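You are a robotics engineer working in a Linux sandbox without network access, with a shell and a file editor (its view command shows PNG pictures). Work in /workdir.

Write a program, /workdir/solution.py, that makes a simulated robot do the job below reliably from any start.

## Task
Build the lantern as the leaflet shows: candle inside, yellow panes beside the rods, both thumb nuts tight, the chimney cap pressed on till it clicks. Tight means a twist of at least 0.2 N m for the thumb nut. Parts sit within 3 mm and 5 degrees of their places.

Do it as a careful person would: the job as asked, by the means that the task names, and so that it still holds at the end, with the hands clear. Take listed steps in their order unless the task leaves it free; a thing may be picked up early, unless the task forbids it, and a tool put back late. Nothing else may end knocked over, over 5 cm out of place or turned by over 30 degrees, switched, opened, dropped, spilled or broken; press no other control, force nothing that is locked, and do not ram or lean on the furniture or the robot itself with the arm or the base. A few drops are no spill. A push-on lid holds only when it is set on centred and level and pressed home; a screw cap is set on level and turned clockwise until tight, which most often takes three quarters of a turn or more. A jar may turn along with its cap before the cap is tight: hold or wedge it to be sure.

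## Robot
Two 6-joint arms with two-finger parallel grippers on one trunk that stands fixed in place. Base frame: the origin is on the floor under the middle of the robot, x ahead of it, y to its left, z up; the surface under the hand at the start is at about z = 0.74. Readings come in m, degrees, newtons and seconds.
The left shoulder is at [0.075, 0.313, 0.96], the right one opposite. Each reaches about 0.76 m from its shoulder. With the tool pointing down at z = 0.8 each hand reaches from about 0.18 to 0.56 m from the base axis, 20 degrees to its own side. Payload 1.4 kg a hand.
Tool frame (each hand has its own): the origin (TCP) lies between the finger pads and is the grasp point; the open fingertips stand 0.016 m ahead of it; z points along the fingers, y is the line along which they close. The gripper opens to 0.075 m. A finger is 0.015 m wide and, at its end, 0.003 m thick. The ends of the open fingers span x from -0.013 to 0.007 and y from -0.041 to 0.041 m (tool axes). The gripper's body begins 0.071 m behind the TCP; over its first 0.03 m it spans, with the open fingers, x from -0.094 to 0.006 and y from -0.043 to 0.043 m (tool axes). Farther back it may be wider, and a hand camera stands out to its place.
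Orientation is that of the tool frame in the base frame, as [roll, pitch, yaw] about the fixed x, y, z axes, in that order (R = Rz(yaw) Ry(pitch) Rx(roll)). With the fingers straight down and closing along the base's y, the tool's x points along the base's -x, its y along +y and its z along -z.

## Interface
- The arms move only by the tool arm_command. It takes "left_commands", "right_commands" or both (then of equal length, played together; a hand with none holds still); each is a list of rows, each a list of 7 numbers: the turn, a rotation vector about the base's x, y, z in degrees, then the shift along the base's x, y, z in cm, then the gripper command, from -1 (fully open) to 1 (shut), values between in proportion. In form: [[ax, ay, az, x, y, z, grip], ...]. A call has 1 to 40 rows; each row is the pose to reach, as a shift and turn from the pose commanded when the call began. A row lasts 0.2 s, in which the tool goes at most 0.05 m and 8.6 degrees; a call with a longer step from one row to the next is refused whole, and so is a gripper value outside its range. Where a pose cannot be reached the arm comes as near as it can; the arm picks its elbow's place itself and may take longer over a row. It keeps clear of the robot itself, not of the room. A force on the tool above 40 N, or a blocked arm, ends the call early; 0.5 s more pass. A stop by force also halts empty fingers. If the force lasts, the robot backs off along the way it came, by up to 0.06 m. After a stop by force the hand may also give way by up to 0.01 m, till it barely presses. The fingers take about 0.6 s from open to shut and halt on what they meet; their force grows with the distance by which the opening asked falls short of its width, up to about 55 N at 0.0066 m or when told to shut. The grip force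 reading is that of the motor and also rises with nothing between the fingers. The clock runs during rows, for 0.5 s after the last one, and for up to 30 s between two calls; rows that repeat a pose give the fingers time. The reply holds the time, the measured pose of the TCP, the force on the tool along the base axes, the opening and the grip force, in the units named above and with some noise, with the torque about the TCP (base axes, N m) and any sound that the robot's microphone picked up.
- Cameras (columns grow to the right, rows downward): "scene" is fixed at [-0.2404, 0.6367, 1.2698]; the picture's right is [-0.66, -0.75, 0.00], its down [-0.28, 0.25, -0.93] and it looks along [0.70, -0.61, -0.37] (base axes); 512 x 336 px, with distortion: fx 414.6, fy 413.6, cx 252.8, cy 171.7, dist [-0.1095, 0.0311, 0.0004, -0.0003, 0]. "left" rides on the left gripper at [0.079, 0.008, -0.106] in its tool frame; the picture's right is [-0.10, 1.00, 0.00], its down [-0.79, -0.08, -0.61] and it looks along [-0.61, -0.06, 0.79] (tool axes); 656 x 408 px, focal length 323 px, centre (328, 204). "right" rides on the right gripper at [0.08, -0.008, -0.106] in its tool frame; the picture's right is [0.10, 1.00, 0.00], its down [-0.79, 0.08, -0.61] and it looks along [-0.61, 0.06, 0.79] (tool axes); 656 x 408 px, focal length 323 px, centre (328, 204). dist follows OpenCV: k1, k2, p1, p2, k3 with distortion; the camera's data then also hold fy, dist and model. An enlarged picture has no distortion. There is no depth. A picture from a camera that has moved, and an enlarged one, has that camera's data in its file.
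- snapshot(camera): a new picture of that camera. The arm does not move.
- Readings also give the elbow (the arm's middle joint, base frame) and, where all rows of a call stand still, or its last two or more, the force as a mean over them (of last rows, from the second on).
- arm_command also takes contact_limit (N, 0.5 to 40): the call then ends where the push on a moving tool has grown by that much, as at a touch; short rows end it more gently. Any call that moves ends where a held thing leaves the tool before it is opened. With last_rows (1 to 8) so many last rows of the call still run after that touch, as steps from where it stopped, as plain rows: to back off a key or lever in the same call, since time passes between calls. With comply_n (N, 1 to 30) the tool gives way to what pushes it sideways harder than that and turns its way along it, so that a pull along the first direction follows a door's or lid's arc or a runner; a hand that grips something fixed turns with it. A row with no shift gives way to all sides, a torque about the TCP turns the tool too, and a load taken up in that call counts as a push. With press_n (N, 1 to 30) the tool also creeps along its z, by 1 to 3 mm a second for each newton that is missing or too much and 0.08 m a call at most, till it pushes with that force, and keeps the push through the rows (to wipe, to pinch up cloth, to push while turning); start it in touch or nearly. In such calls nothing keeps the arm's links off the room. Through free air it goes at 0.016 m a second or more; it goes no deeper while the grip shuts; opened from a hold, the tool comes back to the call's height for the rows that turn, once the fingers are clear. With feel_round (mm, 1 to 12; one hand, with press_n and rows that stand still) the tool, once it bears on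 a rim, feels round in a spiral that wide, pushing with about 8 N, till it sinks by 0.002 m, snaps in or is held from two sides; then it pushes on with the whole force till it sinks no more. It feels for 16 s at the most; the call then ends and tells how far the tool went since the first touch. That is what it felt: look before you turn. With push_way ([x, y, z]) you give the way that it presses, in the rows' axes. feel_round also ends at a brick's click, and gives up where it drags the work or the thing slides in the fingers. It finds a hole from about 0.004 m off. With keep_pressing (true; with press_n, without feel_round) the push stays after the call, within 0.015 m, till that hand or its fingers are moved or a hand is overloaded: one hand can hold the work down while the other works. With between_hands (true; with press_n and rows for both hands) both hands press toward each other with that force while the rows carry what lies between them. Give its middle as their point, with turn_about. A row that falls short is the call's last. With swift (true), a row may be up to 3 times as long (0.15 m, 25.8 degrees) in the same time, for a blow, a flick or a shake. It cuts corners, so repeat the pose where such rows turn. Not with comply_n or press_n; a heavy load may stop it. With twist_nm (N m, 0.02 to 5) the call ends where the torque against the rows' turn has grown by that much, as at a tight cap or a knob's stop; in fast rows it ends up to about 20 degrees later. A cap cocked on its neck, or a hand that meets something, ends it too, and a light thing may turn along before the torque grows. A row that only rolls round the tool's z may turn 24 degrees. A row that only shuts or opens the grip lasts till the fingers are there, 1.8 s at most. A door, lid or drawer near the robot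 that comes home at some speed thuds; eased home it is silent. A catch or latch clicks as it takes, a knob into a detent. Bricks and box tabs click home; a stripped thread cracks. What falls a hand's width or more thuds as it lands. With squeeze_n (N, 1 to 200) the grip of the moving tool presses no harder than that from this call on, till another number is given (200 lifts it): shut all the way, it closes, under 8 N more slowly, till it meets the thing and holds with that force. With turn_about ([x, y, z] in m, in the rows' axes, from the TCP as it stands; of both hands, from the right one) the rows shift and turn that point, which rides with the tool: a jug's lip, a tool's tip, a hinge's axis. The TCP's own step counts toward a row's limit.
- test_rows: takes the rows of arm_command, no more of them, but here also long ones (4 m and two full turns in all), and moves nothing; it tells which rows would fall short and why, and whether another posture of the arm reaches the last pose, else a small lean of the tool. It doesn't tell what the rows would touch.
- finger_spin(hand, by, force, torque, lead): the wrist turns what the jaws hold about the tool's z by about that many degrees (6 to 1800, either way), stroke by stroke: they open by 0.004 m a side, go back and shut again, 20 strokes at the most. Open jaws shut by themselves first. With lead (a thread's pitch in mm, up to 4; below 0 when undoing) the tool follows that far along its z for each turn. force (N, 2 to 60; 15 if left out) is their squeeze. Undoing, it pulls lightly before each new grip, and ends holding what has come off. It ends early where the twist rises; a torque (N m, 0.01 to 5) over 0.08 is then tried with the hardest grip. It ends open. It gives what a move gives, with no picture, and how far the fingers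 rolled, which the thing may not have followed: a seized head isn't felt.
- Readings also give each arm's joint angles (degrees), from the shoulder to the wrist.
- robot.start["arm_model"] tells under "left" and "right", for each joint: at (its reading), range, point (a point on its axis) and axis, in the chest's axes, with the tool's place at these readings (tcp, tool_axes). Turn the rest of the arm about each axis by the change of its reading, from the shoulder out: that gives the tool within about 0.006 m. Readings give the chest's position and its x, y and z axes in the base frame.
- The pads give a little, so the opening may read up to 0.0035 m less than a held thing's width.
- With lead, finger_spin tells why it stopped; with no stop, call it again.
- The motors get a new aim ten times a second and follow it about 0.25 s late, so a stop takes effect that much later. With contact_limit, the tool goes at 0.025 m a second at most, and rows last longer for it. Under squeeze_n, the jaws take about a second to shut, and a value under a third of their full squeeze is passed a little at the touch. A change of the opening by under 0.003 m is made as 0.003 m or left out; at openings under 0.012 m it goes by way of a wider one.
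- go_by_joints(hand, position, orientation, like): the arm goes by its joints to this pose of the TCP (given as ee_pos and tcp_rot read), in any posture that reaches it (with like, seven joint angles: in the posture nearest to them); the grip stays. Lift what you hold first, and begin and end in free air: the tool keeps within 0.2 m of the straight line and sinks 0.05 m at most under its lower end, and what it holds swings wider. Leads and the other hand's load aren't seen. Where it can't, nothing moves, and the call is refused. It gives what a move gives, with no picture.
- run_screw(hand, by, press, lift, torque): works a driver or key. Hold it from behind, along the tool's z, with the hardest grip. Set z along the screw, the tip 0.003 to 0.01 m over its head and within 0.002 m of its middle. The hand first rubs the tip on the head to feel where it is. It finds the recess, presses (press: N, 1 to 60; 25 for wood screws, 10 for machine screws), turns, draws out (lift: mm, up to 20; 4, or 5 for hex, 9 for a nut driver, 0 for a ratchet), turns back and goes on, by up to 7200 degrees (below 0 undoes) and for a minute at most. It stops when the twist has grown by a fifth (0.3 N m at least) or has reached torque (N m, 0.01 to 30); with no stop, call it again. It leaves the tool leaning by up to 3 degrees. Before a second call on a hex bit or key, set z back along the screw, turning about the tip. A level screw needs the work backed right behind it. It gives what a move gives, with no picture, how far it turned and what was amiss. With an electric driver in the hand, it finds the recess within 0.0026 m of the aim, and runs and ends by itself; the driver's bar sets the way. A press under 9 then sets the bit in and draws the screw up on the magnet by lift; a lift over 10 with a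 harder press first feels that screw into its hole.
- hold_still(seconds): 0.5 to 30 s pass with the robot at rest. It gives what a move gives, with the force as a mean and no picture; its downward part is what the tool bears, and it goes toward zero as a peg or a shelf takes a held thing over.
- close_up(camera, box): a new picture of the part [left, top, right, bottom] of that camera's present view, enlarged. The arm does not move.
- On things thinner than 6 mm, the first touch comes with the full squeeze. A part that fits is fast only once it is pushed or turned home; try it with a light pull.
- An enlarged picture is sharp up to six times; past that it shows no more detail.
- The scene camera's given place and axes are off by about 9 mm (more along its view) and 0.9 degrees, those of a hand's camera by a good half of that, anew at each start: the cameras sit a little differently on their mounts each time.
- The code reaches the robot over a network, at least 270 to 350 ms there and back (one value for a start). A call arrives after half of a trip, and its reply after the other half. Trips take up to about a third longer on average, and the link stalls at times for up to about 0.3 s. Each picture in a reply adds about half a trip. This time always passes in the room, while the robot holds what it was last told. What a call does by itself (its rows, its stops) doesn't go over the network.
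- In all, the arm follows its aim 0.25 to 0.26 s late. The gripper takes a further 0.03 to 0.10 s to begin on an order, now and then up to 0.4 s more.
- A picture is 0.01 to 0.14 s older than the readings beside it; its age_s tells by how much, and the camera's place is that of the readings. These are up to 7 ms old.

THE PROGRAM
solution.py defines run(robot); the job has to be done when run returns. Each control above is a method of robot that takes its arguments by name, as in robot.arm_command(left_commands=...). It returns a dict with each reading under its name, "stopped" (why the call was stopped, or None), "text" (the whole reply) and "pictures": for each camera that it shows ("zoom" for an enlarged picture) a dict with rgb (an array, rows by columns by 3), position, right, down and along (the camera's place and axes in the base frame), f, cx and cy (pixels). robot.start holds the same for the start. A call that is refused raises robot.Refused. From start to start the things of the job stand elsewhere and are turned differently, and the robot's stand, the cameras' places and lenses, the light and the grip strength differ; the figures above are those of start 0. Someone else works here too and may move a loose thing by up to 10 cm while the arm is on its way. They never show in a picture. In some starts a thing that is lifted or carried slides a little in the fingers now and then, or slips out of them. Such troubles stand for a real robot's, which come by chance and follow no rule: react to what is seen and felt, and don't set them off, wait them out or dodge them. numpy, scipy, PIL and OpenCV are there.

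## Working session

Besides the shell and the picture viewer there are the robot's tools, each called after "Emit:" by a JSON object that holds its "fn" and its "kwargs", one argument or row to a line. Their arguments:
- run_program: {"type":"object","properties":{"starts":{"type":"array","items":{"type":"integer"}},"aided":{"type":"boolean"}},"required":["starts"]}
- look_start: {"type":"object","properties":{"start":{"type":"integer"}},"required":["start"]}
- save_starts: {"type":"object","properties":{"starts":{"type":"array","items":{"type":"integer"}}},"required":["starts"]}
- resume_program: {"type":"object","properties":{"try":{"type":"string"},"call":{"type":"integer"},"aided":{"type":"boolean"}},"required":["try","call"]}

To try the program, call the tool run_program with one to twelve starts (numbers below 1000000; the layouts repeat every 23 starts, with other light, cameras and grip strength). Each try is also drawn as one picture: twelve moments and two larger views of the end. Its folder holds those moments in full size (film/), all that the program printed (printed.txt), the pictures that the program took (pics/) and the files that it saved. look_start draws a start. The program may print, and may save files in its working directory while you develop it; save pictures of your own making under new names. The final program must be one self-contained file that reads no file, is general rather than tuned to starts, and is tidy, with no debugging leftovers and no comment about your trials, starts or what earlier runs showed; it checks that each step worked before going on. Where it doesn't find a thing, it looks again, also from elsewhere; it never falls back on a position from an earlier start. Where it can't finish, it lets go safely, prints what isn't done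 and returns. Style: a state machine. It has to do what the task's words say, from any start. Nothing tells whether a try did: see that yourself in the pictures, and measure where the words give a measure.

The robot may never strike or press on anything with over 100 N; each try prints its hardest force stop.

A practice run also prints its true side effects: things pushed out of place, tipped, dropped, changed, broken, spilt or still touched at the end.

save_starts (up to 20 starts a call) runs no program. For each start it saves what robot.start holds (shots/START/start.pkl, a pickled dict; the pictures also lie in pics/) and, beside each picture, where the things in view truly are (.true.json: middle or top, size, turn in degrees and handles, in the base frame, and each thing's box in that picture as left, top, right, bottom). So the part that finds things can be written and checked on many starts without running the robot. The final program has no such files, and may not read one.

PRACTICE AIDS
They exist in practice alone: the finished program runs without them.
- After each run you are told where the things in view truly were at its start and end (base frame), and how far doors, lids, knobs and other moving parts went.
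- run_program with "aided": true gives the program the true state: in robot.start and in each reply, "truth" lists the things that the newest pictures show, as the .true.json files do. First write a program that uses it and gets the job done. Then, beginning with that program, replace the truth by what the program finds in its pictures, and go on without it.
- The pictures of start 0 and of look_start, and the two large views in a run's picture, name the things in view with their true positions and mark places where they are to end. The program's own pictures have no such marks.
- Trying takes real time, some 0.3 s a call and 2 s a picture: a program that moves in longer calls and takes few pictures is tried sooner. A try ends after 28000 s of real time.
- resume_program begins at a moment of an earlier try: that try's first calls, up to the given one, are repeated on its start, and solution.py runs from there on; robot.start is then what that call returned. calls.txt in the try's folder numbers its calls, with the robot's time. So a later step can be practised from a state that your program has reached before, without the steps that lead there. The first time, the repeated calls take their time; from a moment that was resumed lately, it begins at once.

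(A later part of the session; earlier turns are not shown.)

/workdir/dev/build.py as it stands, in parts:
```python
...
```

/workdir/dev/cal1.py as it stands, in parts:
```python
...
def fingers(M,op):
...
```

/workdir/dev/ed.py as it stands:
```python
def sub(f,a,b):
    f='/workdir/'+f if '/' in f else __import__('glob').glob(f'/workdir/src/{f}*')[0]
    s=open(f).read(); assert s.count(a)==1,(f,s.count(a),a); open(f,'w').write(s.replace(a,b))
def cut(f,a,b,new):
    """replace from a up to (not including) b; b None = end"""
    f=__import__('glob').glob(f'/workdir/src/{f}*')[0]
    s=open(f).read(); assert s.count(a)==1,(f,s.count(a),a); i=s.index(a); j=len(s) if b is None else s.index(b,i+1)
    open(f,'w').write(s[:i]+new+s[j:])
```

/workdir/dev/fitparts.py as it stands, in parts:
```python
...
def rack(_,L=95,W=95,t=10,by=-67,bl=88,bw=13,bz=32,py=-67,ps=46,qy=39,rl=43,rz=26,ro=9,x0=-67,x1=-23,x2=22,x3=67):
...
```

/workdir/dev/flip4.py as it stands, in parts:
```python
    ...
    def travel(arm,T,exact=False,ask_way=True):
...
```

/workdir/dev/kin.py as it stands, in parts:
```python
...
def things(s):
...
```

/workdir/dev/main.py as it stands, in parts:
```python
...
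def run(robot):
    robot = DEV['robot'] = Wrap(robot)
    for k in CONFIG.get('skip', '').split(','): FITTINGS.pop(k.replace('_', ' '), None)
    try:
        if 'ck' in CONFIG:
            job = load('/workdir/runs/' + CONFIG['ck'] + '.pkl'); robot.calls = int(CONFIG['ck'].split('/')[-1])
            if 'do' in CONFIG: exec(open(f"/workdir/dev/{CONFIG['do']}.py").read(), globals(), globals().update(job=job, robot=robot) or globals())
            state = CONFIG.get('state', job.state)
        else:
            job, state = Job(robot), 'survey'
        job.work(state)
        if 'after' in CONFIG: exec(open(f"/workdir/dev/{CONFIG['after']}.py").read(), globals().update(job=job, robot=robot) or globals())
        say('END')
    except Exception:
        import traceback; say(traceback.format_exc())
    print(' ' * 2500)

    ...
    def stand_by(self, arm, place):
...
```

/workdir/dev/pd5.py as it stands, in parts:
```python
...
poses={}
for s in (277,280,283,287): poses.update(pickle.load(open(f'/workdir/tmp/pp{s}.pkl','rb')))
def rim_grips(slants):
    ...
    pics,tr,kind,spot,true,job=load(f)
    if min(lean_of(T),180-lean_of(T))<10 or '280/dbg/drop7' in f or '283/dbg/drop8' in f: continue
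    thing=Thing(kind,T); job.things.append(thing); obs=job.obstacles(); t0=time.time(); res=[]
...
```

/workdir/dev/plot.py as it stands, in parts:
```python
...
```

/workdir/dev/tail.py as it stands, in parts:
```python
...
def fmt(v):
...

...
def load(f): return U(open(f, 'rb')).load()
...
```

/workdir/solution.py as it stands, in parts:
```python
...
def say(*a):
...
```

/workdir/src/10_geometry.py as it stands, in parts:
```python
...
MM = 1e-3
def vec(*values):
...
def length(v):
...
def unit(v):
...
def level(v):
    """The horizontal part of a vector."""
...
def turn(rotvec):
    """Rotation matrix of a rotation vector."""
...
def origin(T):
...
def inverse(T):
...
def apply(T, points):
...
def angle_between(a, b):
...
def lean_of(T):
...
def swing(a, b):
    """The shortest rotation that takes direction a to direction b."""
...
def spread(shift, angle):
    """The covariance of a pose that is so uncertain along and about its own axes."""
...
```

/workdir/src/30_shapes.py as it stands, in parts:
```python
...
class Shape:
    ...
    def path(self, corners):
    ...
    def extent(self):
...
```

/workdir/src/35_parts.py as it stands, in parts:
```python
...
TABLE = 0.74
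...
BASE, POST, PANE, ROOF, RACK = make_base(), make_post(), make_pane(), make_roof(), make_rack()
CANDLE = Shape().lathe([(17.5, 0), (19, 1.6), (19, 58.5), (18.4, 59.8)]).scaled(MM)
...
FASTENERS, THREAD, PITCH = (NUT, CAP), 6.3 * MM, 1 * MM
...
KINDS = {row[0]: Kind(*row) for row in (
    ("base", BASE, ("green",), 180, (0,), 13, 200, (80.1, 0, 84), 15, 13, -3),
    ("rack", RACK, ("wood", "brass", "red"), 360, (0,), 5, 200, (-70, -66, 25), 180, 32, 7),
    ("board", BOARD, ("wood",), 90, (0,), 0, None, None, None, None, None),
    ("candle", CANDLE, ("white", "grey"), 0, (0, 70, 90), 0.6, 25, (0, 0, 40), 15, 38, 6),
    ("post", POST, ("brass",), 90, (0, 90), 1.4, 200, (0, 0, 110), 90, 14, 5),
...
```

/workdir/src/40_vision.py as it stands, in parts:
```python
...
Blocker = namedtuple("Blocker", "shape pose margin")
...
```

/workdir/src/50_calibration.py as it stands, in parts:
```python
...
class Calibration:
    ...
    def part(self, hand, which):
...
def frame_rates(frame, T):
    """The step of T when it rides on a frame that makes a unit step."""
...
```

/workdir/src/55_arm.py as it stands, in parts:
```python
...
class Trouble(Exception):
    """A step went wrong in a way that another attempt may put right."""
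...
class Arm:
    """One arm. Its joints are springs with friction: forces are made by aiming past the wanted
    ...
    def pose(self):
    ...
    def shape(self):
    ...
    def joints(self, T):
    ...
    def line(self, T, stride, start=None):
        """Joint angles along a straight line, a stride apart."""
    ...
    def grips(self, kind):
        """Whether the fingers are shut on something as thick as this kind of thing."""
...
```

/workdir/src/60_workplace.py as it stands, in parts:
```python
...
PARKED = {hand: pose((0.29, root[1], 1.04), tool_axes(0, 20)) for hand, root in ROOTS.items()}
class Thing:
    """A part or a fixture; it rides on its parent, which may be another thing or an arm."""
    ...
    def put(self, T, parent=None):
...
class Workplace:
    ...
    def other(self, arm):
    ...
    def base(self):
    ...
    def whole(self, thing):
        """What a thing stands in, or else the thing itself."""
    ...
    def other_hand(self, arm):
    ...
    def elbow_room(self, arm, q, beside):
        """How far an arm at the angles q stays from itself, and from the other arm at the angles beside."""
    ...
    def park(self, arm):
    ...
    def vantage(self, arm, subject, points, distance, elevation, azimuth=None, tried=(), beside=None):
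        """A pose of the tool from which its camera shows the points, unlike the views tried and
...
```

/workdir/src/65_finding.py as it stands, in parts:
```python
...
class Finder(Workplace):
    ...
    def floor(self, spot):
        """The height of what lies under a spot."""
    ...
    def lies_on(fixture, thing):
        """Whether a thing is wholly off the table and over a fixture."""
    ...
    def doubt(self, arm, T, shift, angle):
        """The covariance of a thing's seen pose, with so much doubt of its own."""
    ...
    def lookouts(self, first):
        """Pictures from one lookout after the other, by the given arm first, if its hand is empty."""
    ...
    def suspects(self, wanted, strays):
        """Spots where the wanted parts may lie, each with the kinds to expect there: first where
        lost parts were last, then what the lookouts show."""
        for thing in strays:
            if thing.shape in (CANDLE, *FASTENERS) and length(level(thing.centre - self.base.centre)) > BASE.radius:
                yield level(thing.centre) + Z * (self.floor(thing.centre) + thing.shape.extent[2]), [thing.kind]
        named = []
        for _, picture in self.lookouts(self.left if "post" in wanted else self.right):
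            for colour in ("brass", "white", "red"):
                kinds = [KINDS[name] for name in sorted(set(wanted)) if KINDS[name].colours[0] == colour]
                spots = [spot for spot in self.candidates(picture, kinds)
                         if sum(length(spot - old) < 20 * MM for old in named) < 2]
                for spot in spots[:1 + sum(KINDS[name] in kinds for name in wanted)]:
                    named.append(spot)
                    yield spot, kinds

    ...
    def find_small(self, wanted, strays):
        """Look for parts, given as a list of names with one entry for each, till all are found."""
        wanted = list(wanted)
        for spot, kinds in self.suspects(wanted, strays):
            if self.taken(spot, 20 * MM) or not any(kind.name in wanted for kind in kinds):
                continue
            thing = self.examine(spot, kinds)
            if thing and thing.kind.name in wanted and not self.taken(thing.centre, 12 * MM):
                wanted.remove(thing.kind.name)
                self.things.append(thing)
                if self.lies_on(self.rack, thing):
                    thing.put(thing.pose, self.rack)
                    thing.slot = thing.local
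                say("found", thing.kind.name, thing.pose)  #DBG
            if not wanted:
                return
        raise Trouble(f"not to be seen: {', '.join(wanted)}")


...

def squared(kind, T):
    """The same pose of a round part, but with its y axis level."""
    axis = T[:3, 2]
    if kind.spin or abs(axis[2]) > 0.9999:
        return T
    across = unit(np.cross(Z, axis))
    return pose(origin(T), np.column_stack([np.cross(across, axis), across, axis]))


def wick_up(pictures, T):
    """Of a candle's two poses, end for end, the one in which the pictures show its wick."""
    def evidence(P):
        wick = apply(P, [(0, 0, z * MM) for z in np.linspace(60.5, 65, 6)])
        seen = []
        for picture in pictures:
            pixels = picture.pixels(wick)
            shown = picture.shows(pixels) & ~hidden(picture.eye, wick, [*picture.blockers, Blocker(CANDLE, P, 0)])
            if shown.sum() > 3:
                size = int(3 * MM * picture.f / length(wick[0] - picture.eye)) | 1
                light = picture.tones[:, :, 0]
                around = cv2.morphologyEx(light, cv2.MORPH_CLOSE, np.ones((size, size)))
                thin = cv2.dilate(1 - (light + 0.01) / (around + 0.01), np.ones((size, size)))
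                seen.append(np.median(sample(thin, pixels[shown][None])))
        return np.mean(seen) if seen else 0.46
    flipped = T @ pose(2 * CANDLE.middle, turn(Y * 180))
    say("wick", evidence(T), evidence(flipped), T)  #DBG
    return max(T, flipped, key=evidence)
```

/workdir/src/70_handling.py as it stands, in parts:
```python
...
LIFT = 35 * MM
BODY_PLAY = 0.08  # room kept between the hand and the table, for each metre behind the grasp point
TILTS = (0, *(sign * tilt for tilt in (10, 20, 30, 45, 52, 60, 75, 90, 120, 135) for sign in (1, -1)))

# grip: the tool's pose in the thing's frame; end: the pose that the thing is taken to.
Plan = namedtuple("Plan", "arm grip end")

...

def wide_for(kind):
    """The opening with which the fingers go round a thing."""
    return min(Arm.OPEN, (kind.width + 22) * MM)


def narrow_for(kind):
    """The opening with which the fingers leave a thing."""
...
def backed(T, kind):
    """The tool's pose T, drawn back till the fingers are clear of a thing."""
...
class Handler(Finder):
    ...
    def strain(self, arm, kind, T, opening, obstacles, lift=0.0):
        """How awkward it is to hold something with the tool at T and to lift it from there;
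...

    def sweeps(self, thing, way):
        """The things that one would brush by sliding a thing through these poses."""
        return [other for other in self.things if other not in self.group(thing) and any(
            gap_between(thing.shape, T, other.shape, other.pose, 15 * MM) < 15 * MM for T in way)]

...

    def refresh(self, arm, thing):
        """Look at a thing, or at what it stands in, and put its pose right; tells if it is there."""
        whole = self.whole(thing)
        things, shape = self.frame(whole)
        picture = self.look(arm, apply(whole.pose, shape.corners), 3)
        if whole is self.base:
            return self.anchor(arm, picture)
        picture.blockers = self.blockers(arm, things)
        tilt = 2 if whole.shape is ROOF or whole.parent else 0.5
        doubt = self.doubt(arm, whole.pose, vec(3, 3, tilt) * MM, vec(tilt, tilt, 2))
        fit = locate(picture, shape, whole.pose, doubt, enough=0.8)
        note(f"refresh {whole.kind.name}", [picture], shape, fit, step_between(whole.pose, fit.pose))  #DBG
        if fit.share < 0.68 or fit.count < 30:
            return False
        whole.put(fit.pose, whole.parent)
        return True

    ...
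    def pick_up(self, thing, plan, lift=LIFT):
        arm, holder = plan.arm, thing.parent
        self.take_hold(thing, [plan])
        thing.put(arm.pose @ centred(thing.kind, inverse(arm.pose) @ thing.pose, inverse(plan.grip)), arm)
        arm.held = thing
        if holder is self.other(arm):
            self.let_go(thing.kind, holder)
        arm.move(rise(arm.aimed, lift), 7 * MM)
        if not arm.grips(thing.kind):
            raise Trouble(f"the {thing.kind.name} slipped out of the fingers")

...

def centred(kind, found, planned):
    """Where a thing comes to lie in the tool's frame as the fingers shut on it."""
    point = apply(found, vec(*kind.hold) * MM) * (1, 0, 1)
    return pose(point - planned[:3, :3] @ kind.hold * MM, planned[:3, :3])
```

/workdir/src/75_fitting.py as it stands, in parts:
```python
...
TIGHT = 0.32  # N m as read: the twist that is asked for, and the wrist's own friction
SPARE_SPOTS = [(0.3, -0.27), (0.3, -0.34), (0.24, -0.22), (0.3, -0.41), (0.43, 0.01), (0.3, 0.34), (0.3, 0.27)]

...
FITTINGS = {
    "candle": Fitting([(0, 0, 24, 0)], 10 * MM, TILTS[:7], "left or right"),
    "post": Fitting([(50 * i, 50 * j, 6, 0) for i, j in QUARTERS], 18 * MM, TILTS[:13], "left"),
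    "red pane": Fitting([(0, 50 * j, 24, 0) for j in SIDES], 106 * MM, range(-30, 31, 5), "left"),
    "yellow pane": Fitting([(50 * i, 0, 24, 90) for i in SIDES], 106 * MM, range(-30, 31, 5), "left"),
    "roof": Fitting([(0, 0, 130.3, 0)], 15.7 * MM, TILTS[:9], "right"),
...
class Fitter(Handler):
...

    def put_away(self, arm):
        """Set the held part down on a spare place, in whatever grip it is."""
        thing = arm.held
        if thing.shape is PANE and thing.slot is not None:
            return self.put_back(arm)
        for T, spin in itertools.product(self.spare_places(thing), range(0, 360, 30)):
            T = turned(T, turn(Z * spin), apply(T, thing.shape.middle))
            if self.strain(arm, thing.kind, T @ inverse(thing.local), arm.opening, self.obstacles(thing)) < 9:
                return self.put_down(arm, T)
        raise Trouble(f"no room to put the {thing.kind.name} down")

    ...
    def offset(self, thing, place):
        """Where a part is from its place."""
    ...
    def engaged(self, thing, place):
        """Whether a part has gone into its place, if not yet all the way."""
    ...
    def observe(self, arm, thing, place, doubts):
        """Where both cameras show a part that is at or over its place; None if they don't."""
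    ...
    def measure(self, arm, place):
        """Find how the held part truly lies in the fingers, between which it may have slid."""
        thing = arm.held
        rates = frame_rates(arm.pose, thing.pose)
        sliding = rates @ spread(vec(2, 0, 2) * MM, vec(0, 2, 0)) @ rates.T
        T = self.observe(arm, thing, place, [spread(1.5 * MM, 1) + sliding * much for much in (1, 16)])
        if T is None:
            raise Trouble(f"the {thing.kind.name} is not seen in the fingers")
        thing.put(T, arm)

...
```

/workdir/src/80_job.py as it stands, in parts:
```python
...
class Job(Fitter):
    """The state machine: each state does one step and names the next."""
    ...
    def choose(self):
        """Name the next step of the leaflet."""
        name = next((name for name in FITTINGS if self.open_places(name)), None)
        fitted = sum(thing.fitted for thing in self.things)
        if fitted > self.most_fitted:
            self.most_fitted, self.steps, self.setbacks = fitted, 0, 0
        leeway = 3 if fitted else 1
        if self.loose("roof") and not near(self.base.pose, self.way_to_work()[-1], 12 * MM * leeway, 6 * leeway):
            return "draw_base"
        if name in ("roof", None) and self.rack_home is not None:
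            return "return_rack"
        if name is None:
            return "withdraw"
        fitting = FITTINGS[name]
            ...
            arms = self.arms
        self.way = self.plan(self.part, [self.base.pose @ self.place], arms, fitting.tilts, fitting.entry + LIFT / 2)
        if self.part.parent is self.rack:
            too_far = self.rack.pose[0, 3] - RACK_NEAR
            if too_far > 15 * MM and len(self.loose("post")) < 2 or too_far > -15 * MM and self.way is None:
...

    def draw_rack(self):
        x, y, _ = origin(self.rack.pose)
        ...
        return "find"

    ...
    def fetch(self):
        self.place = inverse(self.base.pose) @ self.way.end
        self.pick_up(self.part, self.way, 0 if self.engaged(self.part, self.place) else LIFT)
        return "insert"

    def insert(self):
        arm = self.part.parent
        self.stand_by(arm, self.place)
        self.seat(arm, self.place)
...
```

```bash
cd /workdir; python3 - <<'E'
import sys; sys.path.insert(0,'/workdir/dev')
from ed import *
cut('65','''        for thing in strays:
            if thing.shape in (CANDLE''','''            for colour in ("brass", "white", "red"):''','''        for thing in strays:
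            if thing.shape is PANE and thing.slot is not None:
                slot = origin(self.rack.pose @ thing.slot)
                yield level(thing.centre + slot) / 2 + Z * (TABLE + 40 * MM), [thing.kind]
            elif thing.shape in (CANDLE, *FASTENERS) and length(level(thing.centre - self.base.centre)) > BASE.radius:
                yield level(thing.centre) + Z * (self.floor(thing.centre) + thing.shape.extent[2]), [thing.kind]
        named, from_rack = [], any(KINDS[name].shape in (POST, PANE) for name in wanted)
        for _, picture in self.lookouts(self.left if from_rack else self.right):
''')
sub('65','''                if self.lies_on(self.rack, thing):
                    thing.put(thing.pose, self.rack)
                    thing.slot = thing.local
''','''                if self.lies_on(self.rack, thing):
                    thing.put(thing.pose, self.rack)
                    thing.slot = thing.local
                if thing.shape is PANE:
                    thing.slot = next((stray.slot for stray in strays if stray.kind is thing.kind), None)
''')
sub('70','''# grip: the tool's pose in the thing's frame; end: the pose that the thing is taken to.
''','''BITE = 8 * MM  # about how far ahead of the grasp point the pads bear

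# grip: the tool's pose in the thing's frame; end: the pose that the thing is taken to, if any.
''')
sub('70','''TILTS = (0, *(sign * tilt for tilt in (10, 20, 30, 45, 52, 60, 75, 90, 120, 135) for sign in (1, -1)))

BITE''','''TILTS = (0, *(sign * tilt for tilt in (10, 20, 30, 45, 52, 60, 75, 90, 120, 135) for sign in (1, -1)))
BITE''')
sub('70','''def wide_for(kind):''','''def rim_grips():
    """The ways to take a pane by its rim, each with a cost for how far it has to tip to lie flat in the fingers."""
    places = [vec(i, 0, k) for i, k in itertools.product(np.linspace(-1, 1, 7), repeat=2) if 1 in (abs(i), abs(k))]
    for place, way, slant, side in itertools.product(places, range(0, 360, 15), range(-40, 41, 10), (0, 180)):
        R = turn(Y * way) @ turn(X * slant) @ turn(Z * side)
        if R[:, 2] @ unit(np.trunc(place)) < -0.45:
            yield (slant / 15) ** 2, pose(PANE.middle + place * (PANE.extent - 8 * MM) - R[:, 2] * BITE, R)


def wide_for(kind):''')
sub('70','''    def sweeps(self, thing, way):''','''    def plan_rim(self, pane):
        """The best way to take a fallen pane by some free stretch of its rim, or None."""
        obstacles, best, least = self.obstacles(), None, math.inf
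        for (cost, G), arm in itertools.product(rim_grips(), (self.right, self.left)):
            cost += (arm is self.left) + self.chance.random() * min(self.setbacks, 2)
            if cost < least and (pane.pose @ G)[2, 2] < 0.1:
                cost += self.strain(arm, pane.kind, pane.pose @ G, wide_for(pane.kind), obstacles, 2 * LIFT)
                if cost < least:
                    best, least = Plan(arm, G, None), cost
        say("plan_rim", least, *((best.arm.hand, pane.pose @ best.grip, "slant", angle_between(best.grip[:3, 2], Y) - 90) if best else ()))  #DBG
        return best

    def sweeps(self, thing, way):''')
cut('70','def centred(',None,'''def centred(shape, found, planned):
    """Where a thing comes to lie in the tool's frame as the fingers shut on it."""
    point, R = apply(inverse(planned), BITE * Z), planned[:3, :3]
    if shape is PANE:
        R = swing(R[:, 1], Y * R[1, 1]) @ R
    return pose(apply(found, point) * (1, 0, 1) - R @ point, R)


def sliding(arm):
    """The covariance that a held thing's pose gets from sliding a little between the fingers."""
    rates = frame_rates(arm.pose, arm.held.pose)
    return rates @ spread(vec(2, 0, 2) * MM, vec(0, 2, 0)) @ rates.T
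''')
sub('70','centred(thing.kind, inverse','centred(thing.shape, inverse')
sub('70','''    def refresh(self, arm, thing):''','''    def refresh(self, arm, thing, more_doubt=0):''')
sub('70','''        doubt = self.doubt(arm, whole.pose, vec(3, 3, tilt) * MM, vec(tilt, tilt, 2))
''','''        doubt = self.doubt(arm, whole.pose, vec(3, 3, tilt) * MM, vec(tilt, tilt, 2)) + more_doubt
''')
cut('75','''        rates = frame_rates(arm.pose, thing.pose)''','''        if T is None:''','''        T = self.observe(arm, thing, place, [spread(1.5 * MM, 1) + sliding(arm) * much for much in (1, 16)])
''')
sub('75','''    def put_away(self, arm):''','''    def offers(self, taker, pane, target):
        """The usual grips on a pane, as plans; with a target, only those that can bring it there."""
        kind, fitting = pane.kind, FITTINGS[pane.kind.name]
        for cost, alike in grips(kind, fitting.tilts):
            end = None
            if target is not None:
                there = [*self.obstacles(pane), Blocker(PANE, target, 0)]
                costs = [self.strain(taker, kind, target @ G, narrow_for(kind), there, fitting.entry + LIFT / 2) for G in alike]
                cost, end = cost + min(costs), target @ alike[np.argmin(costs)]
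            if cost < math.inf:
                yield from ((cost, Plan(taker, G, None if end is None else end @ inverse(G))) for G in alike)

    def meeting(self, giver, offers):
        """Where to hold a pane out, its pose in that hand (either end up), and the offer to take there."""
        pane, taker, choices = giver.held, self.other(giver), []
        for pitch, yaw, face in itertools.product((0, -25, -50), range(0, 360, 15), (90, -90)):
            R = turn(-Y * pitch) @ turn(Z * yaw) @ turn(X * face)
            T = pose(MEETING - R @ PANE.middle, R) @ inverse(pane.local)
            if giver.room(T) > 5:
                for local, (cost, plan) in itertools.product((pane.local, pane.local @ end_for_end(PANE)), offers):
                    room = min(giver.room(T), taker.room(backed(T @ local @ plan.grip, pane.kind)))
                    if room > 5:
                        choices.append((cost + 60 / room, T, local, plan))
        for _, T, local, plan in sorted(choices, key=lambda choice: choice[0]):
            P, obstacles = T @ local @ plan.grip, [*self.obstacles(pane), self.other_hand(taker)._replace(pose=T)]
            if (self.elbow_room(taker, taker.joints(P), giver.joints(T)) > 0.01
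                    and self.strain(taker, pane.kind, P, wide_for(pane.kind), obstacles) < math.inf):
                return T, local, plan
        raise Trouble(f"no way to pass the {pane.kind.name} to the {taker.hand} hand")

    def pass_over(self, giver, target=None):
        """Hold a pane out to the other hand, which looks at it and takes it by one end; gives its plan."""
        pane, taker = giver.held, self.other(giver)
        T, pane.local, plan = self.meeting(giver, list(self.offers(taker, pane, target)))
        say("meeting", T, T @ pane.local @ plan.grip, giver.joints(T).round().tolist(), taker.joints(T @ pane.local @ plan.grip).round().tolist())  #DBG
        self.park(taker)
        self.travel(giver, T, exact=True)
        points = apply(pane.pose, PANE.corners)
        self.travel(taker, self.vantage(taker, [pane], points, 0.26, 45, beside=[T]), ask_way=False)
        if not self.refresh(taker, pane, 9 * sliding(giver)):
            raise Trouble(f"the {pane.kind.name} is not seen in the fingers")
        self.pick_up(pane, plan, 0)
        self.park(giver)
        return plan

    def put_away(self, arm):''')
sub('75','''SPARE_SPOTS = [''','''MEETING = vec(0.44, 0, 0.98)
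SPARE_SPOTS = [''')
sub('65','''    flipped = T @ pose(2 * CANDLE.middle, turn(Y * 180))
''','''    flipped = T @ end_for_end(CANDLE)
''')
sub('65','''def squared(kind, T):''','''def end_for_end(shape):
    """The motion that stands a shape on its head in its own place."""
    return pose(2 * shape.middle, turn(Y * 180))


def squared(kind, T):''')
sub('80','''        if self.part.parent is self.rack:
            too_far''','''        if self.way is None and self.part.shape is PANE and self.part.local is not self.part.slot:
            self.way = self.plan_rim(self.part)
        if self.part.parent is self.rack:
            too_far''')
sub('80','''        self.place = inverse(self.base.pose) @ self.way.end
        self.pick_up(self.part, self.way, 0 if self.engaged(self.part, self.place) else LIFT)
        return "insert"

    def insert(self):
        arm = self.part.parent
''','''        lift = 2 * LIFT if self.way.end is None else 0 if self.engaged(self.part, self.place) else LIFT
        self.pick_up(self.part, self.way, lift)
        return "insert"

    def pass_on(self):
        """Pass a pane that is held anyhow from hand to hand, till the left one holds it as usual."""
        giver = self.part.parent
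        self.way = self.pass_over(giver, self.base.pose @ self.place if giver is self.right else None)
        return "insert"

    def insert(self):
        if self.way.end is None:
            return "pass_on"
        arm = self.part.parent
''')
E
grep -n "way.end\|self.place" src/80_job.py
```

```text
12:        self.part = self.place = self.way = self.rack_home = None
115:            sitting = in_turn and self.engaged(thing, self.place)
117:                self.lift_clear(arm, self.place)
156:        self.part, self.place = min(itertools.product(self.loose(name), self.open_places(name)), key=lambda pair: (
161:        self.way = self.plan(self.part, [self.base.pose @ self.place], arms, fitting.tilts, fitting.entry + LIFT / 2)
194:        lift = 2 * LIFT if self.way.end is None else 0 if self.engaged(self.part, self.place) else LIFT
201:        self.way = self.pass_over(giver, self.base.pose @ self.place if giver is self.right else None)
205:        if self.way.end is None:
208:        self.stand_by(arm, self.place)
209:        self.seat(arm, self.place)
216:        self.screw_down(arm, self.part, self.place)
231:        self.release(self.part.parent, self.place)
```

```bash
cd /workdir; python3 - <<'E'
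import sys; sys.path.insert(0,'/workdir/dev')
from ed import *
sub('80','''        self.way = self.plan(self.part, [self.base.pose @ self.place], arms, fitting.tilts, fitting.entry + LIFT / 2)
''','''        self.adopt(self.plan(self.part, [self.base.pose @ self.place], arms, fitting.tilts, fitting.entry + LIFT / 2))
''')
sub('80','''        self.way = self.pass_over(giver, self.base.pose @ self.place if giver is self.right else None)
''','''        self.adopt(self.pass_over(giver, self.base.pose @ self.place if giver is self.right else None))
''')
sub('80','''    def draw_rack(self):''','''    def adopt(self, way):
        """Go by a plan, whose end tells which way round the part takes its place."""
        self.way = way
        if way and way.end is not None:
            self.place = inverse(self.base.pose) @ way.end

    def draw_rack(self):''')
sub('75','''self.other_hand(taker)._replace(pose=T)]''','''Blocker(giver.shape, T, 15 * MM)]''')
E
cat dev/flip4.py; cat > dev/pd7.py <<'E'
from base import *
import traceback
poses={}
for s in (277,280,283,287): poses.update(pickle.load(open(f'/workdir/tmp/pp{s}.pkl','rb')))
def say(*a): print('     ',' '.join(fmt(v) for v in a)[:230],flush=True) if a[0] in('plan_rim','meeting') else 0
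def fake_send(moves,**o):
    for arm,aims in moves.items():
        arm.q=arm.goal; arm.commanded=aims[-1]; arm.opening=0.003 if arm.grip>0.99 else (1-arm.grip)/2*Arm.OPEN
    return {'text':''}
send=fake_send
Job.refresh=lambda *a:True
for f,T in poses.items():
    if not any(a in f for a in sys.argv[1:]): continue
    pics,tr,kind,spot,true,job=load(f)
    if min(lean_of(T),180-lean_of(T))<10 or '280/dbg/drop7' in f or '283/dbg/drop8' in f: continue
    if lean_of(T)>90: T=T@end_for_end(PANE)
    thing=Thing(kind,T); job.things=[t for t in job.things if not(t.fitted and t.shape is PANE and t.kind is kind)]; job.things.append(thing); t0=time.time(); job.setbacks=1
    job.things=[t for t in job.things if t is thing or t.kind is not kind or t.parent is job.rack]
    for t in job.things:
        if t.parent is job.rack and t.kind is kind: t.fitted=False
    if job.lies_on(job.rack,thing): thing.put(T,job.rack)
    print(f[23:26]+f[-9:-4],(thing.centre*1e3).round(),round(angle_between(T[:3,1],Z)))
    for a in job.arms: a.held=None; a.goal=a.q=a.joints(PARKED[a.hand])
    loose=job.loose; job.loose=lambda n: [thing] if n==kind.name else loose(n)
    op=job.open_places; job.open_places=lambda n: op(n) if n==kind.name else []
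    st='choose'
    try:
        while st in('choose','fetch','pass_on') or st=='insert' and job.way.end is None:
            st=getattr(job,st)(); print('   ->',st,job.way and job.way.arm.hand,round(time.time()-t0))
        if st=='insert': job.stand_by(job.left,job.place); print('   OK',job.offset(thing,job.place),lean_of(thing.pose))
    except Trouble as e: print('   TROUBLE',e,traceback.extract_tb(e.__traceback__)[2].line[:100])
E
cd dev; (python3 pd7.py 277 280 > ../tmp/o1.txt 2>&1 &  python3 pd7.py 283 287 > ../tmp/o2.txt 2>&1; wait); cat ../tmp/o1.txt ../tmp/o2.txt
```

```text
from base import *
def tilt_of(T): return math.degrees(math.acos(np.clip(-T[2,2],-1,1)))
def place(job,t,x,y,lean,way):
    R=turn(Z*way)@turn(Y*lean); low=(t.shape.corners@R.T)[:,2].min(); return pose((x,y,job.floor(vec(x,y,0))-low),R)
name,lean=sys.argv[1],float(sys.argv[2]); ways=eval(sys.argv[3]) if len(sys.argv)>3 else [0]
def fake(job,log):
    def travel(arm,T,exact=False,ask_way=True):
        p=job.route(arm,T); log.append(f'{arm.hand[0]}:'+('NOWAY' if p is None else f'{len(p)}r room{arm.room(T):.0f}'))
        arm.q=arm.goal=arm.joints(T)
    def pick_up(thing,plan,lift=LIFT):
        arm=plan.arm; T=thing.pose@plan.grip; holder=thing.parent
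        arm.opening=wide_for(thing.kind); travel(arm,backed(T,thing.kind)); arm.q=arm.goal=arm.joints(T); arm.opening=thing.kind.width*MM
        log.append(f'grip{tilt_of(plan.grip):.0f} tilt{tilt_of(T):.0f} room{arm.room(T):.0f}')
        if holder in job.arms:
            log.append(f'roll{angle_between(holder.pose[:3,1],arm.pose[:3,1]):.0f} gap{gap_between(arm.shape,arm.pose,holder.shape,holder.pose,.03)*1e3:.1f}')
            holder.held=None; holder.q=holder.goal=holder.joints(backed(holder.pose,thing.kind))
        thing.put(thing.pose,arm); arm.held=thing; arm.q=arm.goal=arm.joints(rise(T,lift))
    def put_down(arm,T):
        travel(arm,rise(T@inverse(arm.held.local),.018)); log.append(f'down lean{lean_of(T):.0f} {origin(T)[:2].round(2)}')
    job.travel,job.pick_up,job.put_down=travel,pick_up,put_down
for x,y in [(.408,-.242),(.43,-.17),(.48,-.24),(.52,-.2),(.5,-.34),(.47,-.43),(.35,-.3),(.3,-.18),(.42,-.05),(.56,-.3),(.4,.1),(.3,.2)]:
  for way in ways:
    job=load('/workdir/runs/047_start242/ck/488.pkl'); job.setbacks=0
    job.things.remove(job.loose('cap' if name=='nut' else 'nut')[0]); t=job.loose(name)[0]
    for a in job.arms: a.q=a.goal=a.joints(PARKED[a.hand])
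    t.put(place(job,t,x,y,lean,way)); log=[]; t0=time.time(); fake(job,log)
    try: job.set_aside(t)
    except Trouble as e: log.append(str(e))
    print(name,x,y,way,' | '.join(log),f'{time.time()-t0:.0f}s',flush=True)
277drop5 [431. 323. 820.] 116
   -> fetch left 0
Traceback (most recent call last):
  File "/workdir/dev/pd7.py", line 29, in <module>
    st=getattr(job,st)(); print('   ->',st,job.way and job.way.arm.hand,round(time.time()-t0))
  File "/workdir/src/80_job.py", line 201, in fetch
    self.pick_up(self.part, self.way, lift)
    ~~~~~~~~~~~~^^^^^^^^^^^^^^^^^^^^^^^^^^^
  File "/workdir/src/70_handling.py", line 190, in pick_up
    self.take_hold(thing, [plan])
    ~~~~~~~~~~~~~~^^^^^^^^^^^^^^^
  File "/workdir/src/70_handling.py", line 158, in take_hold
    self.travel(arm, backed(thing.pose @ grip, kind), exact=True, ask_way=arm is plans[0].arm)
    ~~~~~~~~~~~^^^^^^^^^^^^^^^^^^^^^^^^^^^^^^^^^^^^^^^^^^^^^^^^^^^^^^^^^^^^^^^^^^^^^^^^^^^^^^^
  File "/workdir/src/60_workplace.py", line 128, in travel
    arm.settle(path)
    ~~~~~~~~~~^^^^^^
  File "/workdir/src/55_arm.py", line 109, in settle
    self.play([*lead_in, *(q + size * f * self.SHAKE for f in self.FADE)], **options)
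    ~~~~~~~~~^^^^^^^^^^^^^^^^^^^^^^^^^^^^^^^^^^^^^^^^^^^^^^^^^^^^^^^^^^^^^^^^^^^^^^^^
  File "/workdir/src/55_arm.py", line 90, in play
    return send({self: [self.aim(q, push, at) for q in joints]}, **options)
  File "/workdir/src/55_arm.py", line 150, in send
    reply, stages = arms[0].robot.arm_command(**commands, **options), stages[count:]
                    ^^^^^^^^^^^^^^^^^^^^^^^^^
AttributeError: 'NoneType' object has no attribute 'arm_command'
283drop5 [471. 273. 800.] 151
Traceback (most recent call last):
  File "/workdir/dev/pd7.py", line 29, in <module>
    st=getattr(job,st)(); print('   ->',st,job.way and job.way.arm.hand,round(time.time()-t0))
  File "/workdir/src/80_job.py", line 163, in choose
    self.way = self.plan_rim(self.part)
               ~~~~~~~~~~~~~^^^^^^^^^^^
  File "/workdir/src/70_handling.py", line 106, in plan_rim
    say("plan_rim", least, *((best.arm.hand, pane.pose @ best.grip, "slant", angle_between(best.grip[:3, 2], Y) - 90) if best else ()))  #DBG
    ~~~^^^^^^^^^^^^^^^^^^^^^^^^^^^^^^^^^^^^^^^^^^^^^^^^^^^^^^^^^^^^^^^^^^^^^^^^^^^^^^^^^^^^^^^^^^^^^^^^^^^^^^^^^^^^^^^^^^^^^^^^^^^^^^^^
  File "tail", line 36, in say
    sh=shp(key); eye=apply(inverse(T),pic.eye); sp=6*length(sh.middle-eye)/pic.f
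    ^^^^
KeyError: 'robot'
```

```bash
cd /workdir/dev; sed -i 's/^send=fake_send/import base; base.send=fake_send; base.say=say/' pd7.py; (python3 pd7.py 277 280 > ../tmp/o1.txt 2>&1 &  python3 pd7.py 283 287 > ../tmp/o2.txt 2>&1; wait); cat ../tmp/o1.txt ../tmp/o2.txt
```

```text
277drop5 [431. 323. 820.] 116
   -> fetch left 0
   -> insert left 0
   OK [0.   0.   0.12] 0.00019332082471563798
277drop6 [509. 367. 771.] 1
      plan_rim 6.308 left [[492.  415.1 774.1] yaw -135.3 lean 109.8] slant 20
   -> fetch left 2
   -> insert left 2
   -> pass_on left 2
      meeting [[448.6  50.7 976. ] yaw -163.5 lean 96.3] [[430.5 -39.1 984.4] yaw 163.5 lean 96.3] [-11.0, 32.0, 122.0, -49.0, -66.0, 101.0] [14.0, 26.0, 128.0, -54.0, 62.0, -104.0]
   -> insert right 5
   -> pass_on right 5
      meeting [[429.5 -39.1 980. ] yaw 165.0 lean 90.0] [[447.9  39.1 980. ] yaw -165.0 lean 90.0] [14.0, 30.0, 130.0, -72.0, 61.0, -92.0] [-13.0, 34.0, 122.0, -66.0, -64.0, 90.0]
   -> insert left 7
   OK [0.   0.   0.12] 0.0001545377468810677
277drop7 [309. 387. 747.] 174
      plan_rim inf
   -> regrip None 2
280drop5 [460. 302. 775.] 4
      plan_rim 3.255 right [[440.5 238.  780.3] yaw 166.5 lean 103.7] slant 10
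   -> fetch right 2
   -> insert right 3
   -> pass_on right 3
      meeting [[431.5 -65.5 990.1] yaw -22.6 lean 101.4] [[428.   35.7 994.3] yaw 15.3 lean 97.6] [15.0, 11.0, 125.0, -16.0, 65.0, 63.0] [-19.0, 10.0, 130.0, -34.0, -61.0, -57.0]
   -> insert left 6
   OK [-0.   -0.    0.12] 0.00039398393019833924
280drop6 [517. 423. 769.] 179
      plan_rim 5.302 left [[474.1 474.2 770.9] yaw -136.5 lean 108.9] slant -20
   -> fetch left 2
   -> insert left 2
   -> pass_on left 2
      meeting [[428.1  65.5 985.6] yaw -163.5 lean 96.3] [[422.4 -35.4 988.2] yaw 158.1 lean 98.3] [-10.0, 27.0, 127.0, -49.0, -63.0, 98.0] [15.0, 27.0, 124.0, -42.0, 58.0, -102.0]
   -> insert right 5
   -> pass_on right 5
      meeting [[439.2 -40.4 980.4] yaw -11.0 lean 94.2] [[438.5  40.2 980.7] yaw -158.1 lean 98.3] [18.0, 20.0, 132.0, -49.0, 64.0, 72.0] [-14.0, 27.0, 126.0, -49.0, -54.0, 99.0]
   -> insert left 8
   OK [-0.   -0.    0.12] 0.00039398393019833924
280drop8 [421. 331. 777.] 4
      plan_rim inf
   -> draw_rack None 2
283drop5 [471. 273. 800.] 151
      plan_rim 4.372 right [[514.5 236.1 825.2] yaw 175.2 lean 96.3] slant -10
   -> fetch right 2
   -> insert right 2
   -> pass_on right 2
      meeting [[478.5 -46.2 962.1] yaw 163.5 lean 96.3] [[403.4   1.3 997. ] yaw 76.4 lean 114.1] [11.0, 36.0, 117.0, -51.0, 64.0, -103.0] [-59.0, 8.0, 122.0, -10.0, 37.0, -59.0]
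   -> insert left 4
   OK [-0.    0.    0.12] 0.0007547378349039782
283drop6 [498. 336. 771.] 1
      plan_rim 8.006 left [[476.1 398.2 774.1] yaw -150.9 lean 110.4] slant 20
   -> fetch left 2
   -> insert left 2
   -> pass_on left 2
      meeting [[ 422.2   60.7 1001.3] yaw 22.6 lean 101.4] [[433.  -39.  988.3] yaw -29.5 lean 105.2] [-17.0, 1.0, 133.0, -23.0, -63.0, -59.0] [22.0, 3.0, 131.0, -22.0, 53.0, 61.0]
   -> insert right 5
   -> pass_on right 5
      meeting [[429.9 -39.2 980. ] yaw 170.0 lean 90.0] [[447.9  39.1 980. ] yaw -165.0 lean 90.0] [13.0, 32.0, 126.0, -71.0, 66.0, -92.0] [-13.0, 33.0, 124.0, -70.0, -63.0, 94.0]
   -> insert left 7
   OK [-0.    0.    0.12] 0.0006452015516655378
287drop5 [470. 215. 783.] 37
      plan_rim 3.417 right [[496.5 162.8 812.1] yaw -172.8 lean 107.3] slant 10
   -> fetch right 2
   -> insert right 2
   -> pass_on right 2
      meeting [[440.2 -65.6 979.8] yaw 138.1 lean 112.5] [[ 422.5   29.6 1000.8] yaw 36.0 lean 108.9] [10.0, 22.0, 118.0, -7.0, 51.0, -103.0] [-24.0, 3.0, 125.0, -13.0, -49.0, -61.0]
   -> insert left 3
   OK [-0.    0.    0.12] 0.0004570496820380475
287drop6 [518. 201. 802.] 73
   -> fetch left 0
   -> insert left 0
   OK [-0.    0.    0.12] 0.000494316508764021
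287drop7 [323. 283. 749.] 174
      plan_rim inf
   -> regrip None 3
287drop8 [367. 259. 770.] 21
      plan_rim 11.22 left [[405.  293.2 784. ] yaw 176.4 lean 114.0] slant 30
   -> fetch left 3
   -> insert left 3
   -> pass_on left 3
      meeting [[ 405.4   -0.8 1021.2] yaw 57.3 lean 122.8] [[427.8 -35.6 994.6] yaw -22.6 lean 101.4] [-39.0, 1.0, 113.0, 8.0, -19.0, -58.0] [19.0, 11.0, 125.0, -20.0, 58.0, 61.0]
   -> insert right 6
   -> pass_on right 6
      meeting [[438.8 -40.3 980.5] yaw 163.5 lean 96.3] [[438.5  40.2 980.7] yaw -158.1 lean 98.3] [12.0, 34.0, 118.0, -43.0, 62.0, -102.0] [-13.0, 28.0, 125.0, -48.0, -61.0, 102.0]
   -> insert left 8
   OK [0.   0.   0.12] 0.0005413847291266858
```

```bash
cd /workdir; python3 dev/build.py drop=5,6,7,8 setbacks=6 'until=return_rack'
```

```text
2791 lines
```

Emit:
{"fn": "run_program", "kwargs": {
  "starts": [280,283,289],
  "aided": true
}}

```text
start 280: the program ran to its end; ended at 1039 s after 427 calls; force stops 0; side effects: none; picture: runs/052_start280/film.png
truly, at the start (base frame, m): lantern base middle [0.464, 0.115, 0.813], turned -102.0 degrees; grooved post middle [0.598, 0.283, 0.812], turned -93.0 degrees; grooved post middle [0.553, 0.286, 0.812], turned -93.0 degrees; grooved post middle [0.507, 0.288, 0.812], turned -93.0 degrees; grooved post middle [0.461, 0.29, 0.812], turned -93.0 degrees; red glass pane middle [0.602, 0.389, 0.802], turned -93.0 degrees; red glass pane middle [0.556, 0.392, 0.802], turned -93.0 degrees; yellow glass pane middle [0.513, 0.394, 0.802], turned -93.0 degrees; yellow glass pane middle [0.467, 0.396, 0.802], turned -93.0 degrees; pillar candle middle [0.401, -0.082, 0.77], turned 16.0 degrees; lantern roof middle [0.626, -0.247,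 0.781], turned -57.0 degrees; thumb nut middle [0.459, -0.099, 0.757], turned -152.0 degrees; thumb nut middle [0.485, -0.187, 0.757], turned 90.0 degrees; chimney cap middle [0.471, -0.319, 0.752], turned 44.0 degrees; striped cloth middle [0.477, -0.465, 0.761], its own corners [[0.583, -0.451, 0.753], [0.55, -0.543, 0.741], [0.472, -0.516, 0.788], [0.414, -0.369, 0.741]], 25% lying open; teal t-shirt middle [0.503, 0.639, 0.772], its own corners (two of the hem, then the upper outer ends) [[0.424, 0.635, 0.741], [0.496, 0.643, 0.741], [0.552, 0.541, 0.741], [0.448, 0.716, 0.741]], the middle of its top edge [0.587, 0.617, 0.745], 20% lying open
truly, at the end (base frame, m): lantern base middle [0.284, -0.011, 0.813], turned -103.0 degrees; grooved post middle [0.246, 0.049, 0.808], turned -103.0 degrees; grooved post middle [0.224, -0.048, 0.808], turned 167.0 degrees; grooved post middle [0.344, 0.026, 0.808], turned -103.0 degrees; grooved post middle [0.321, -0.071, 0.808], turned -103.0 degrees; red glass pane middle [0.332, -0.023, 0.816], turned 77.0 degrees; red glass pane middle [0.461, -0.025, 0.749], turned -25.0 degrees; yellow glass pane middle [0.433, 0.401, 0.802], turned -99.0 degrees; yellow glass pane middle [0.386, 0.408, 0.802], turned -99.0 degrees; pillar candle middle [0.283, -0.011, 0.794], turned 48.0 degrees; lantern roof middle [0.626, -0.247, 0.781], turned -57.0 degrees; thumb nut middle [0.459, -0.099, 0.757], turned -152.0 degrees; thumb nut middle [0.485, -0.187, 0.757], turned 90.0 degrees; chimney cap middle [0.471, -0.319, 0.752], turned 44.0 degrees; pane stand middle [0.448, 0.358, 0.757], turned -99.0 degrees; lantern leaflet middle [0.797, 0.153, 0.873], turned -91.0 degrees

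start 283: the program ran to its end; ended at 1242 s after 508 calls; force stops 0; side effects: none; picture: runs/052_start283/film.png
truly, at the start (base frame, m): lantern base middle [0.485, 0.052, 0.813], turned -77.0 degrees; grooved post middle [0.617, 0.247, 0.812], turned -86.0 degrees; grooved post middle [0.571, 0.244, 0.812], turned -86.0 degrees; grooved post middle [0.525, 0.241, 0.812], turned -86.0 degrees; grooved post middle [0.479, 0.238, 0.812], turned -86.0 degrees; red glass pane middle [0.608, 0.353, 0.802], turned -86.0 degrees; red glass pane middle [0.562, 0.35, 0.802], turned -86.0 degrees; yellow glass pane middle [0.52, 0.347, 0.802], turned -86.0 degrees; yellow glass pane middle [0.474, 0.344, 0.802], turned -86.0 degrees; pillar candle middle [0.584, -0.063, 0.759], turned 2.0 degrees; lantern roof middle [0.638, -0.214, 0.781], turned 4.0 degrees; thumb nut middle [0.411, -0.189, 0.747], turned 102.0 degrees; thumb nut middle [0.48, -0.237, 0.757], turned 89.0 degrees; chimney cap middle [0.457, -0.328, 0.759], turned -173.0 degrees; square parts board middle [0.555, -0.212, 0.745], turned -91.0 degrees; teal t-shirt middle [0.503, 0.589, 0.772], its own corners (two of the hem, then the upper outer ends) [[0.424, 0.585, 0.741], [0.496, 0.593, 0.741], [0.552, 0.491, 0.741], [0.448, 0.666, 0.741]], the middle of its top edge [0.587, 0.566, 0.745], 20% lying open
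truly, at the end (base frame, m): lantern base middle [0.282, -0.017, 0.813], turned -80.0 degrees; grooved post middle [0.224, 0.024, 0.808], turned -169.0 degrees; grooved post middle [0.322, 0.041, 0.808], turned -170.0 degrees; grooved post middle [0.241, -0.075, 0.808], turned -170.0 degrees; grooved post middle [0.34, -0.057, 0.808], turned -170.0 degrees; red glass pane middle [0.331, -0.008, 0.816], turned 100.0 degrees; red glass pane middle [0.454, -0.073, 0.748], turned -97.0 degrees; yellow glass pane middle [0.41, 0.334, 0.802], turned -103.0 degrees; yellow glass pane middle [0.368, 0.345, 0.802], turned -102.0 degrees; pillar candle middle [0.281, -0.017, 0.794], turned 118.0 degrees; lantern roof middle [0.638, -0.214, 0.781], turned 4.0 degrees; thumb nut middle [0.411, -0.189, 0.747], turned 102.0 degrees; thumb nut middle [0.48, -0.237, 0.757], turned 89.0 degrees; chimney cap middle [0.457, -0.328, 0.759], turned -173.0 degrees; pane stand middle [0.427, 0.291, 0.757], turned -103.0 degrees; square parts board middle [0.555, -0.212, 0.745], turned -91.0 degrees

start 289: the program ran to its end; ended at 1189 s after 491 calls; force stops 0; side effects: none; picture: runs/052_start289/film.png
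truly, at the start (base frame, m): lantern base middle [0.468, -0.032, 0.813], turned -92.0 degrees; grooved post middle [0.607, 0.132, 0.812], turned -98.0 degrees; grooved post middle [0.561, 0.138, 0.812], turned -98.0 degrees; grooved post middle [0.516, 0.145, 0.812], turned -98.0 degrees; grooved post middle [0.47, 0.151, 0.812], turned -98.0 degrees; red glass pane middle [0.62, 0.237, 0.802], turned -98.0 degrees; red glass pane middle [0.574, 0.244, 0.802], turned -98.0 degrees; yellow glass pane middle [0.532, 0.249, 0.802], turned -98.0 degrees; yellow glass pane middle [0.486, 0.256, 0.802], turned -98.0 degrees; pillar candle middle [0.504, -0.177, 0.77], turned 95.0 degrees; lantern roof middle [0.628, -0.333, 0.781], turned -73.0 degrees; thumb nut middle [0.441, -0.283, 0.749], turned -89.0 degrees; thumb nut middle [0.485, -0.337, 0.757], turned 90.0 degrees; chimney cap middle [0.467, -0.403, 0.762], turned 92.0 degrees; teal t-shirt middle [0.503, 0.489, 0.772], its own corners (two of the hem, then the upper outer ends) [[0.424, 0.485, 0.741], [0.496, 0.493, 0.741], [0.552, 0.391, 0.741], [0.448, 0.566, 0.741]], the middle of its top edge [0.587, 0.467, 0.745], 20% lying open; square parts board middle [0.56, -0.31, 0.745], turned -90.0 degrees
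truly, at the end (base frame, m): lantern base middle [0.278, -0.017, 0.813], turned -92.0 degrees; grooved post middle [0.23, 0.035, 0.808], turned 178.0 degrees; grooved post middle [0.33, 0.032, 0.808], turned -93.0 degrees; grooved post middle [0.226, -0.065, 0.808], turned 178.0 degrees; grooved post middle [0.326, -0.068, 0.808], turned 178.0 degrees; red glass pane middle [0.328, -0.019, 0.816], turned 88.0 degrees; red glass pane middle [0.486, -0.192, 0.75], turned 40.0 degrees; yellow glass pane middle [0.419, 0.263, 0.802], turned -101.0 degrees; yellow glass pane middle [0.374, 0.272, 0.802], turned -101.0 degrees; pillar candle middle [0.277, -0.017, 0.794], turned 124.0 degrees; lantern roof middle [0.628, -0.333, 0.781], turned -73.0 degrees; thumb nut middle [0.441, -0.283, 0.749], turned -89.0 degrees; thumb nut middle [0.485, -0.337, 0.757], turned 90.0 degrees; chimney cap middle [0.467, -0.403, 0.762], turned 92.0 degrees; square parts board middle [0.56, -0.31, 0.745], turned -90.0 degrees; pane stand middle [0.434, 0.22, 0.757], turned -101.0 degrees
```

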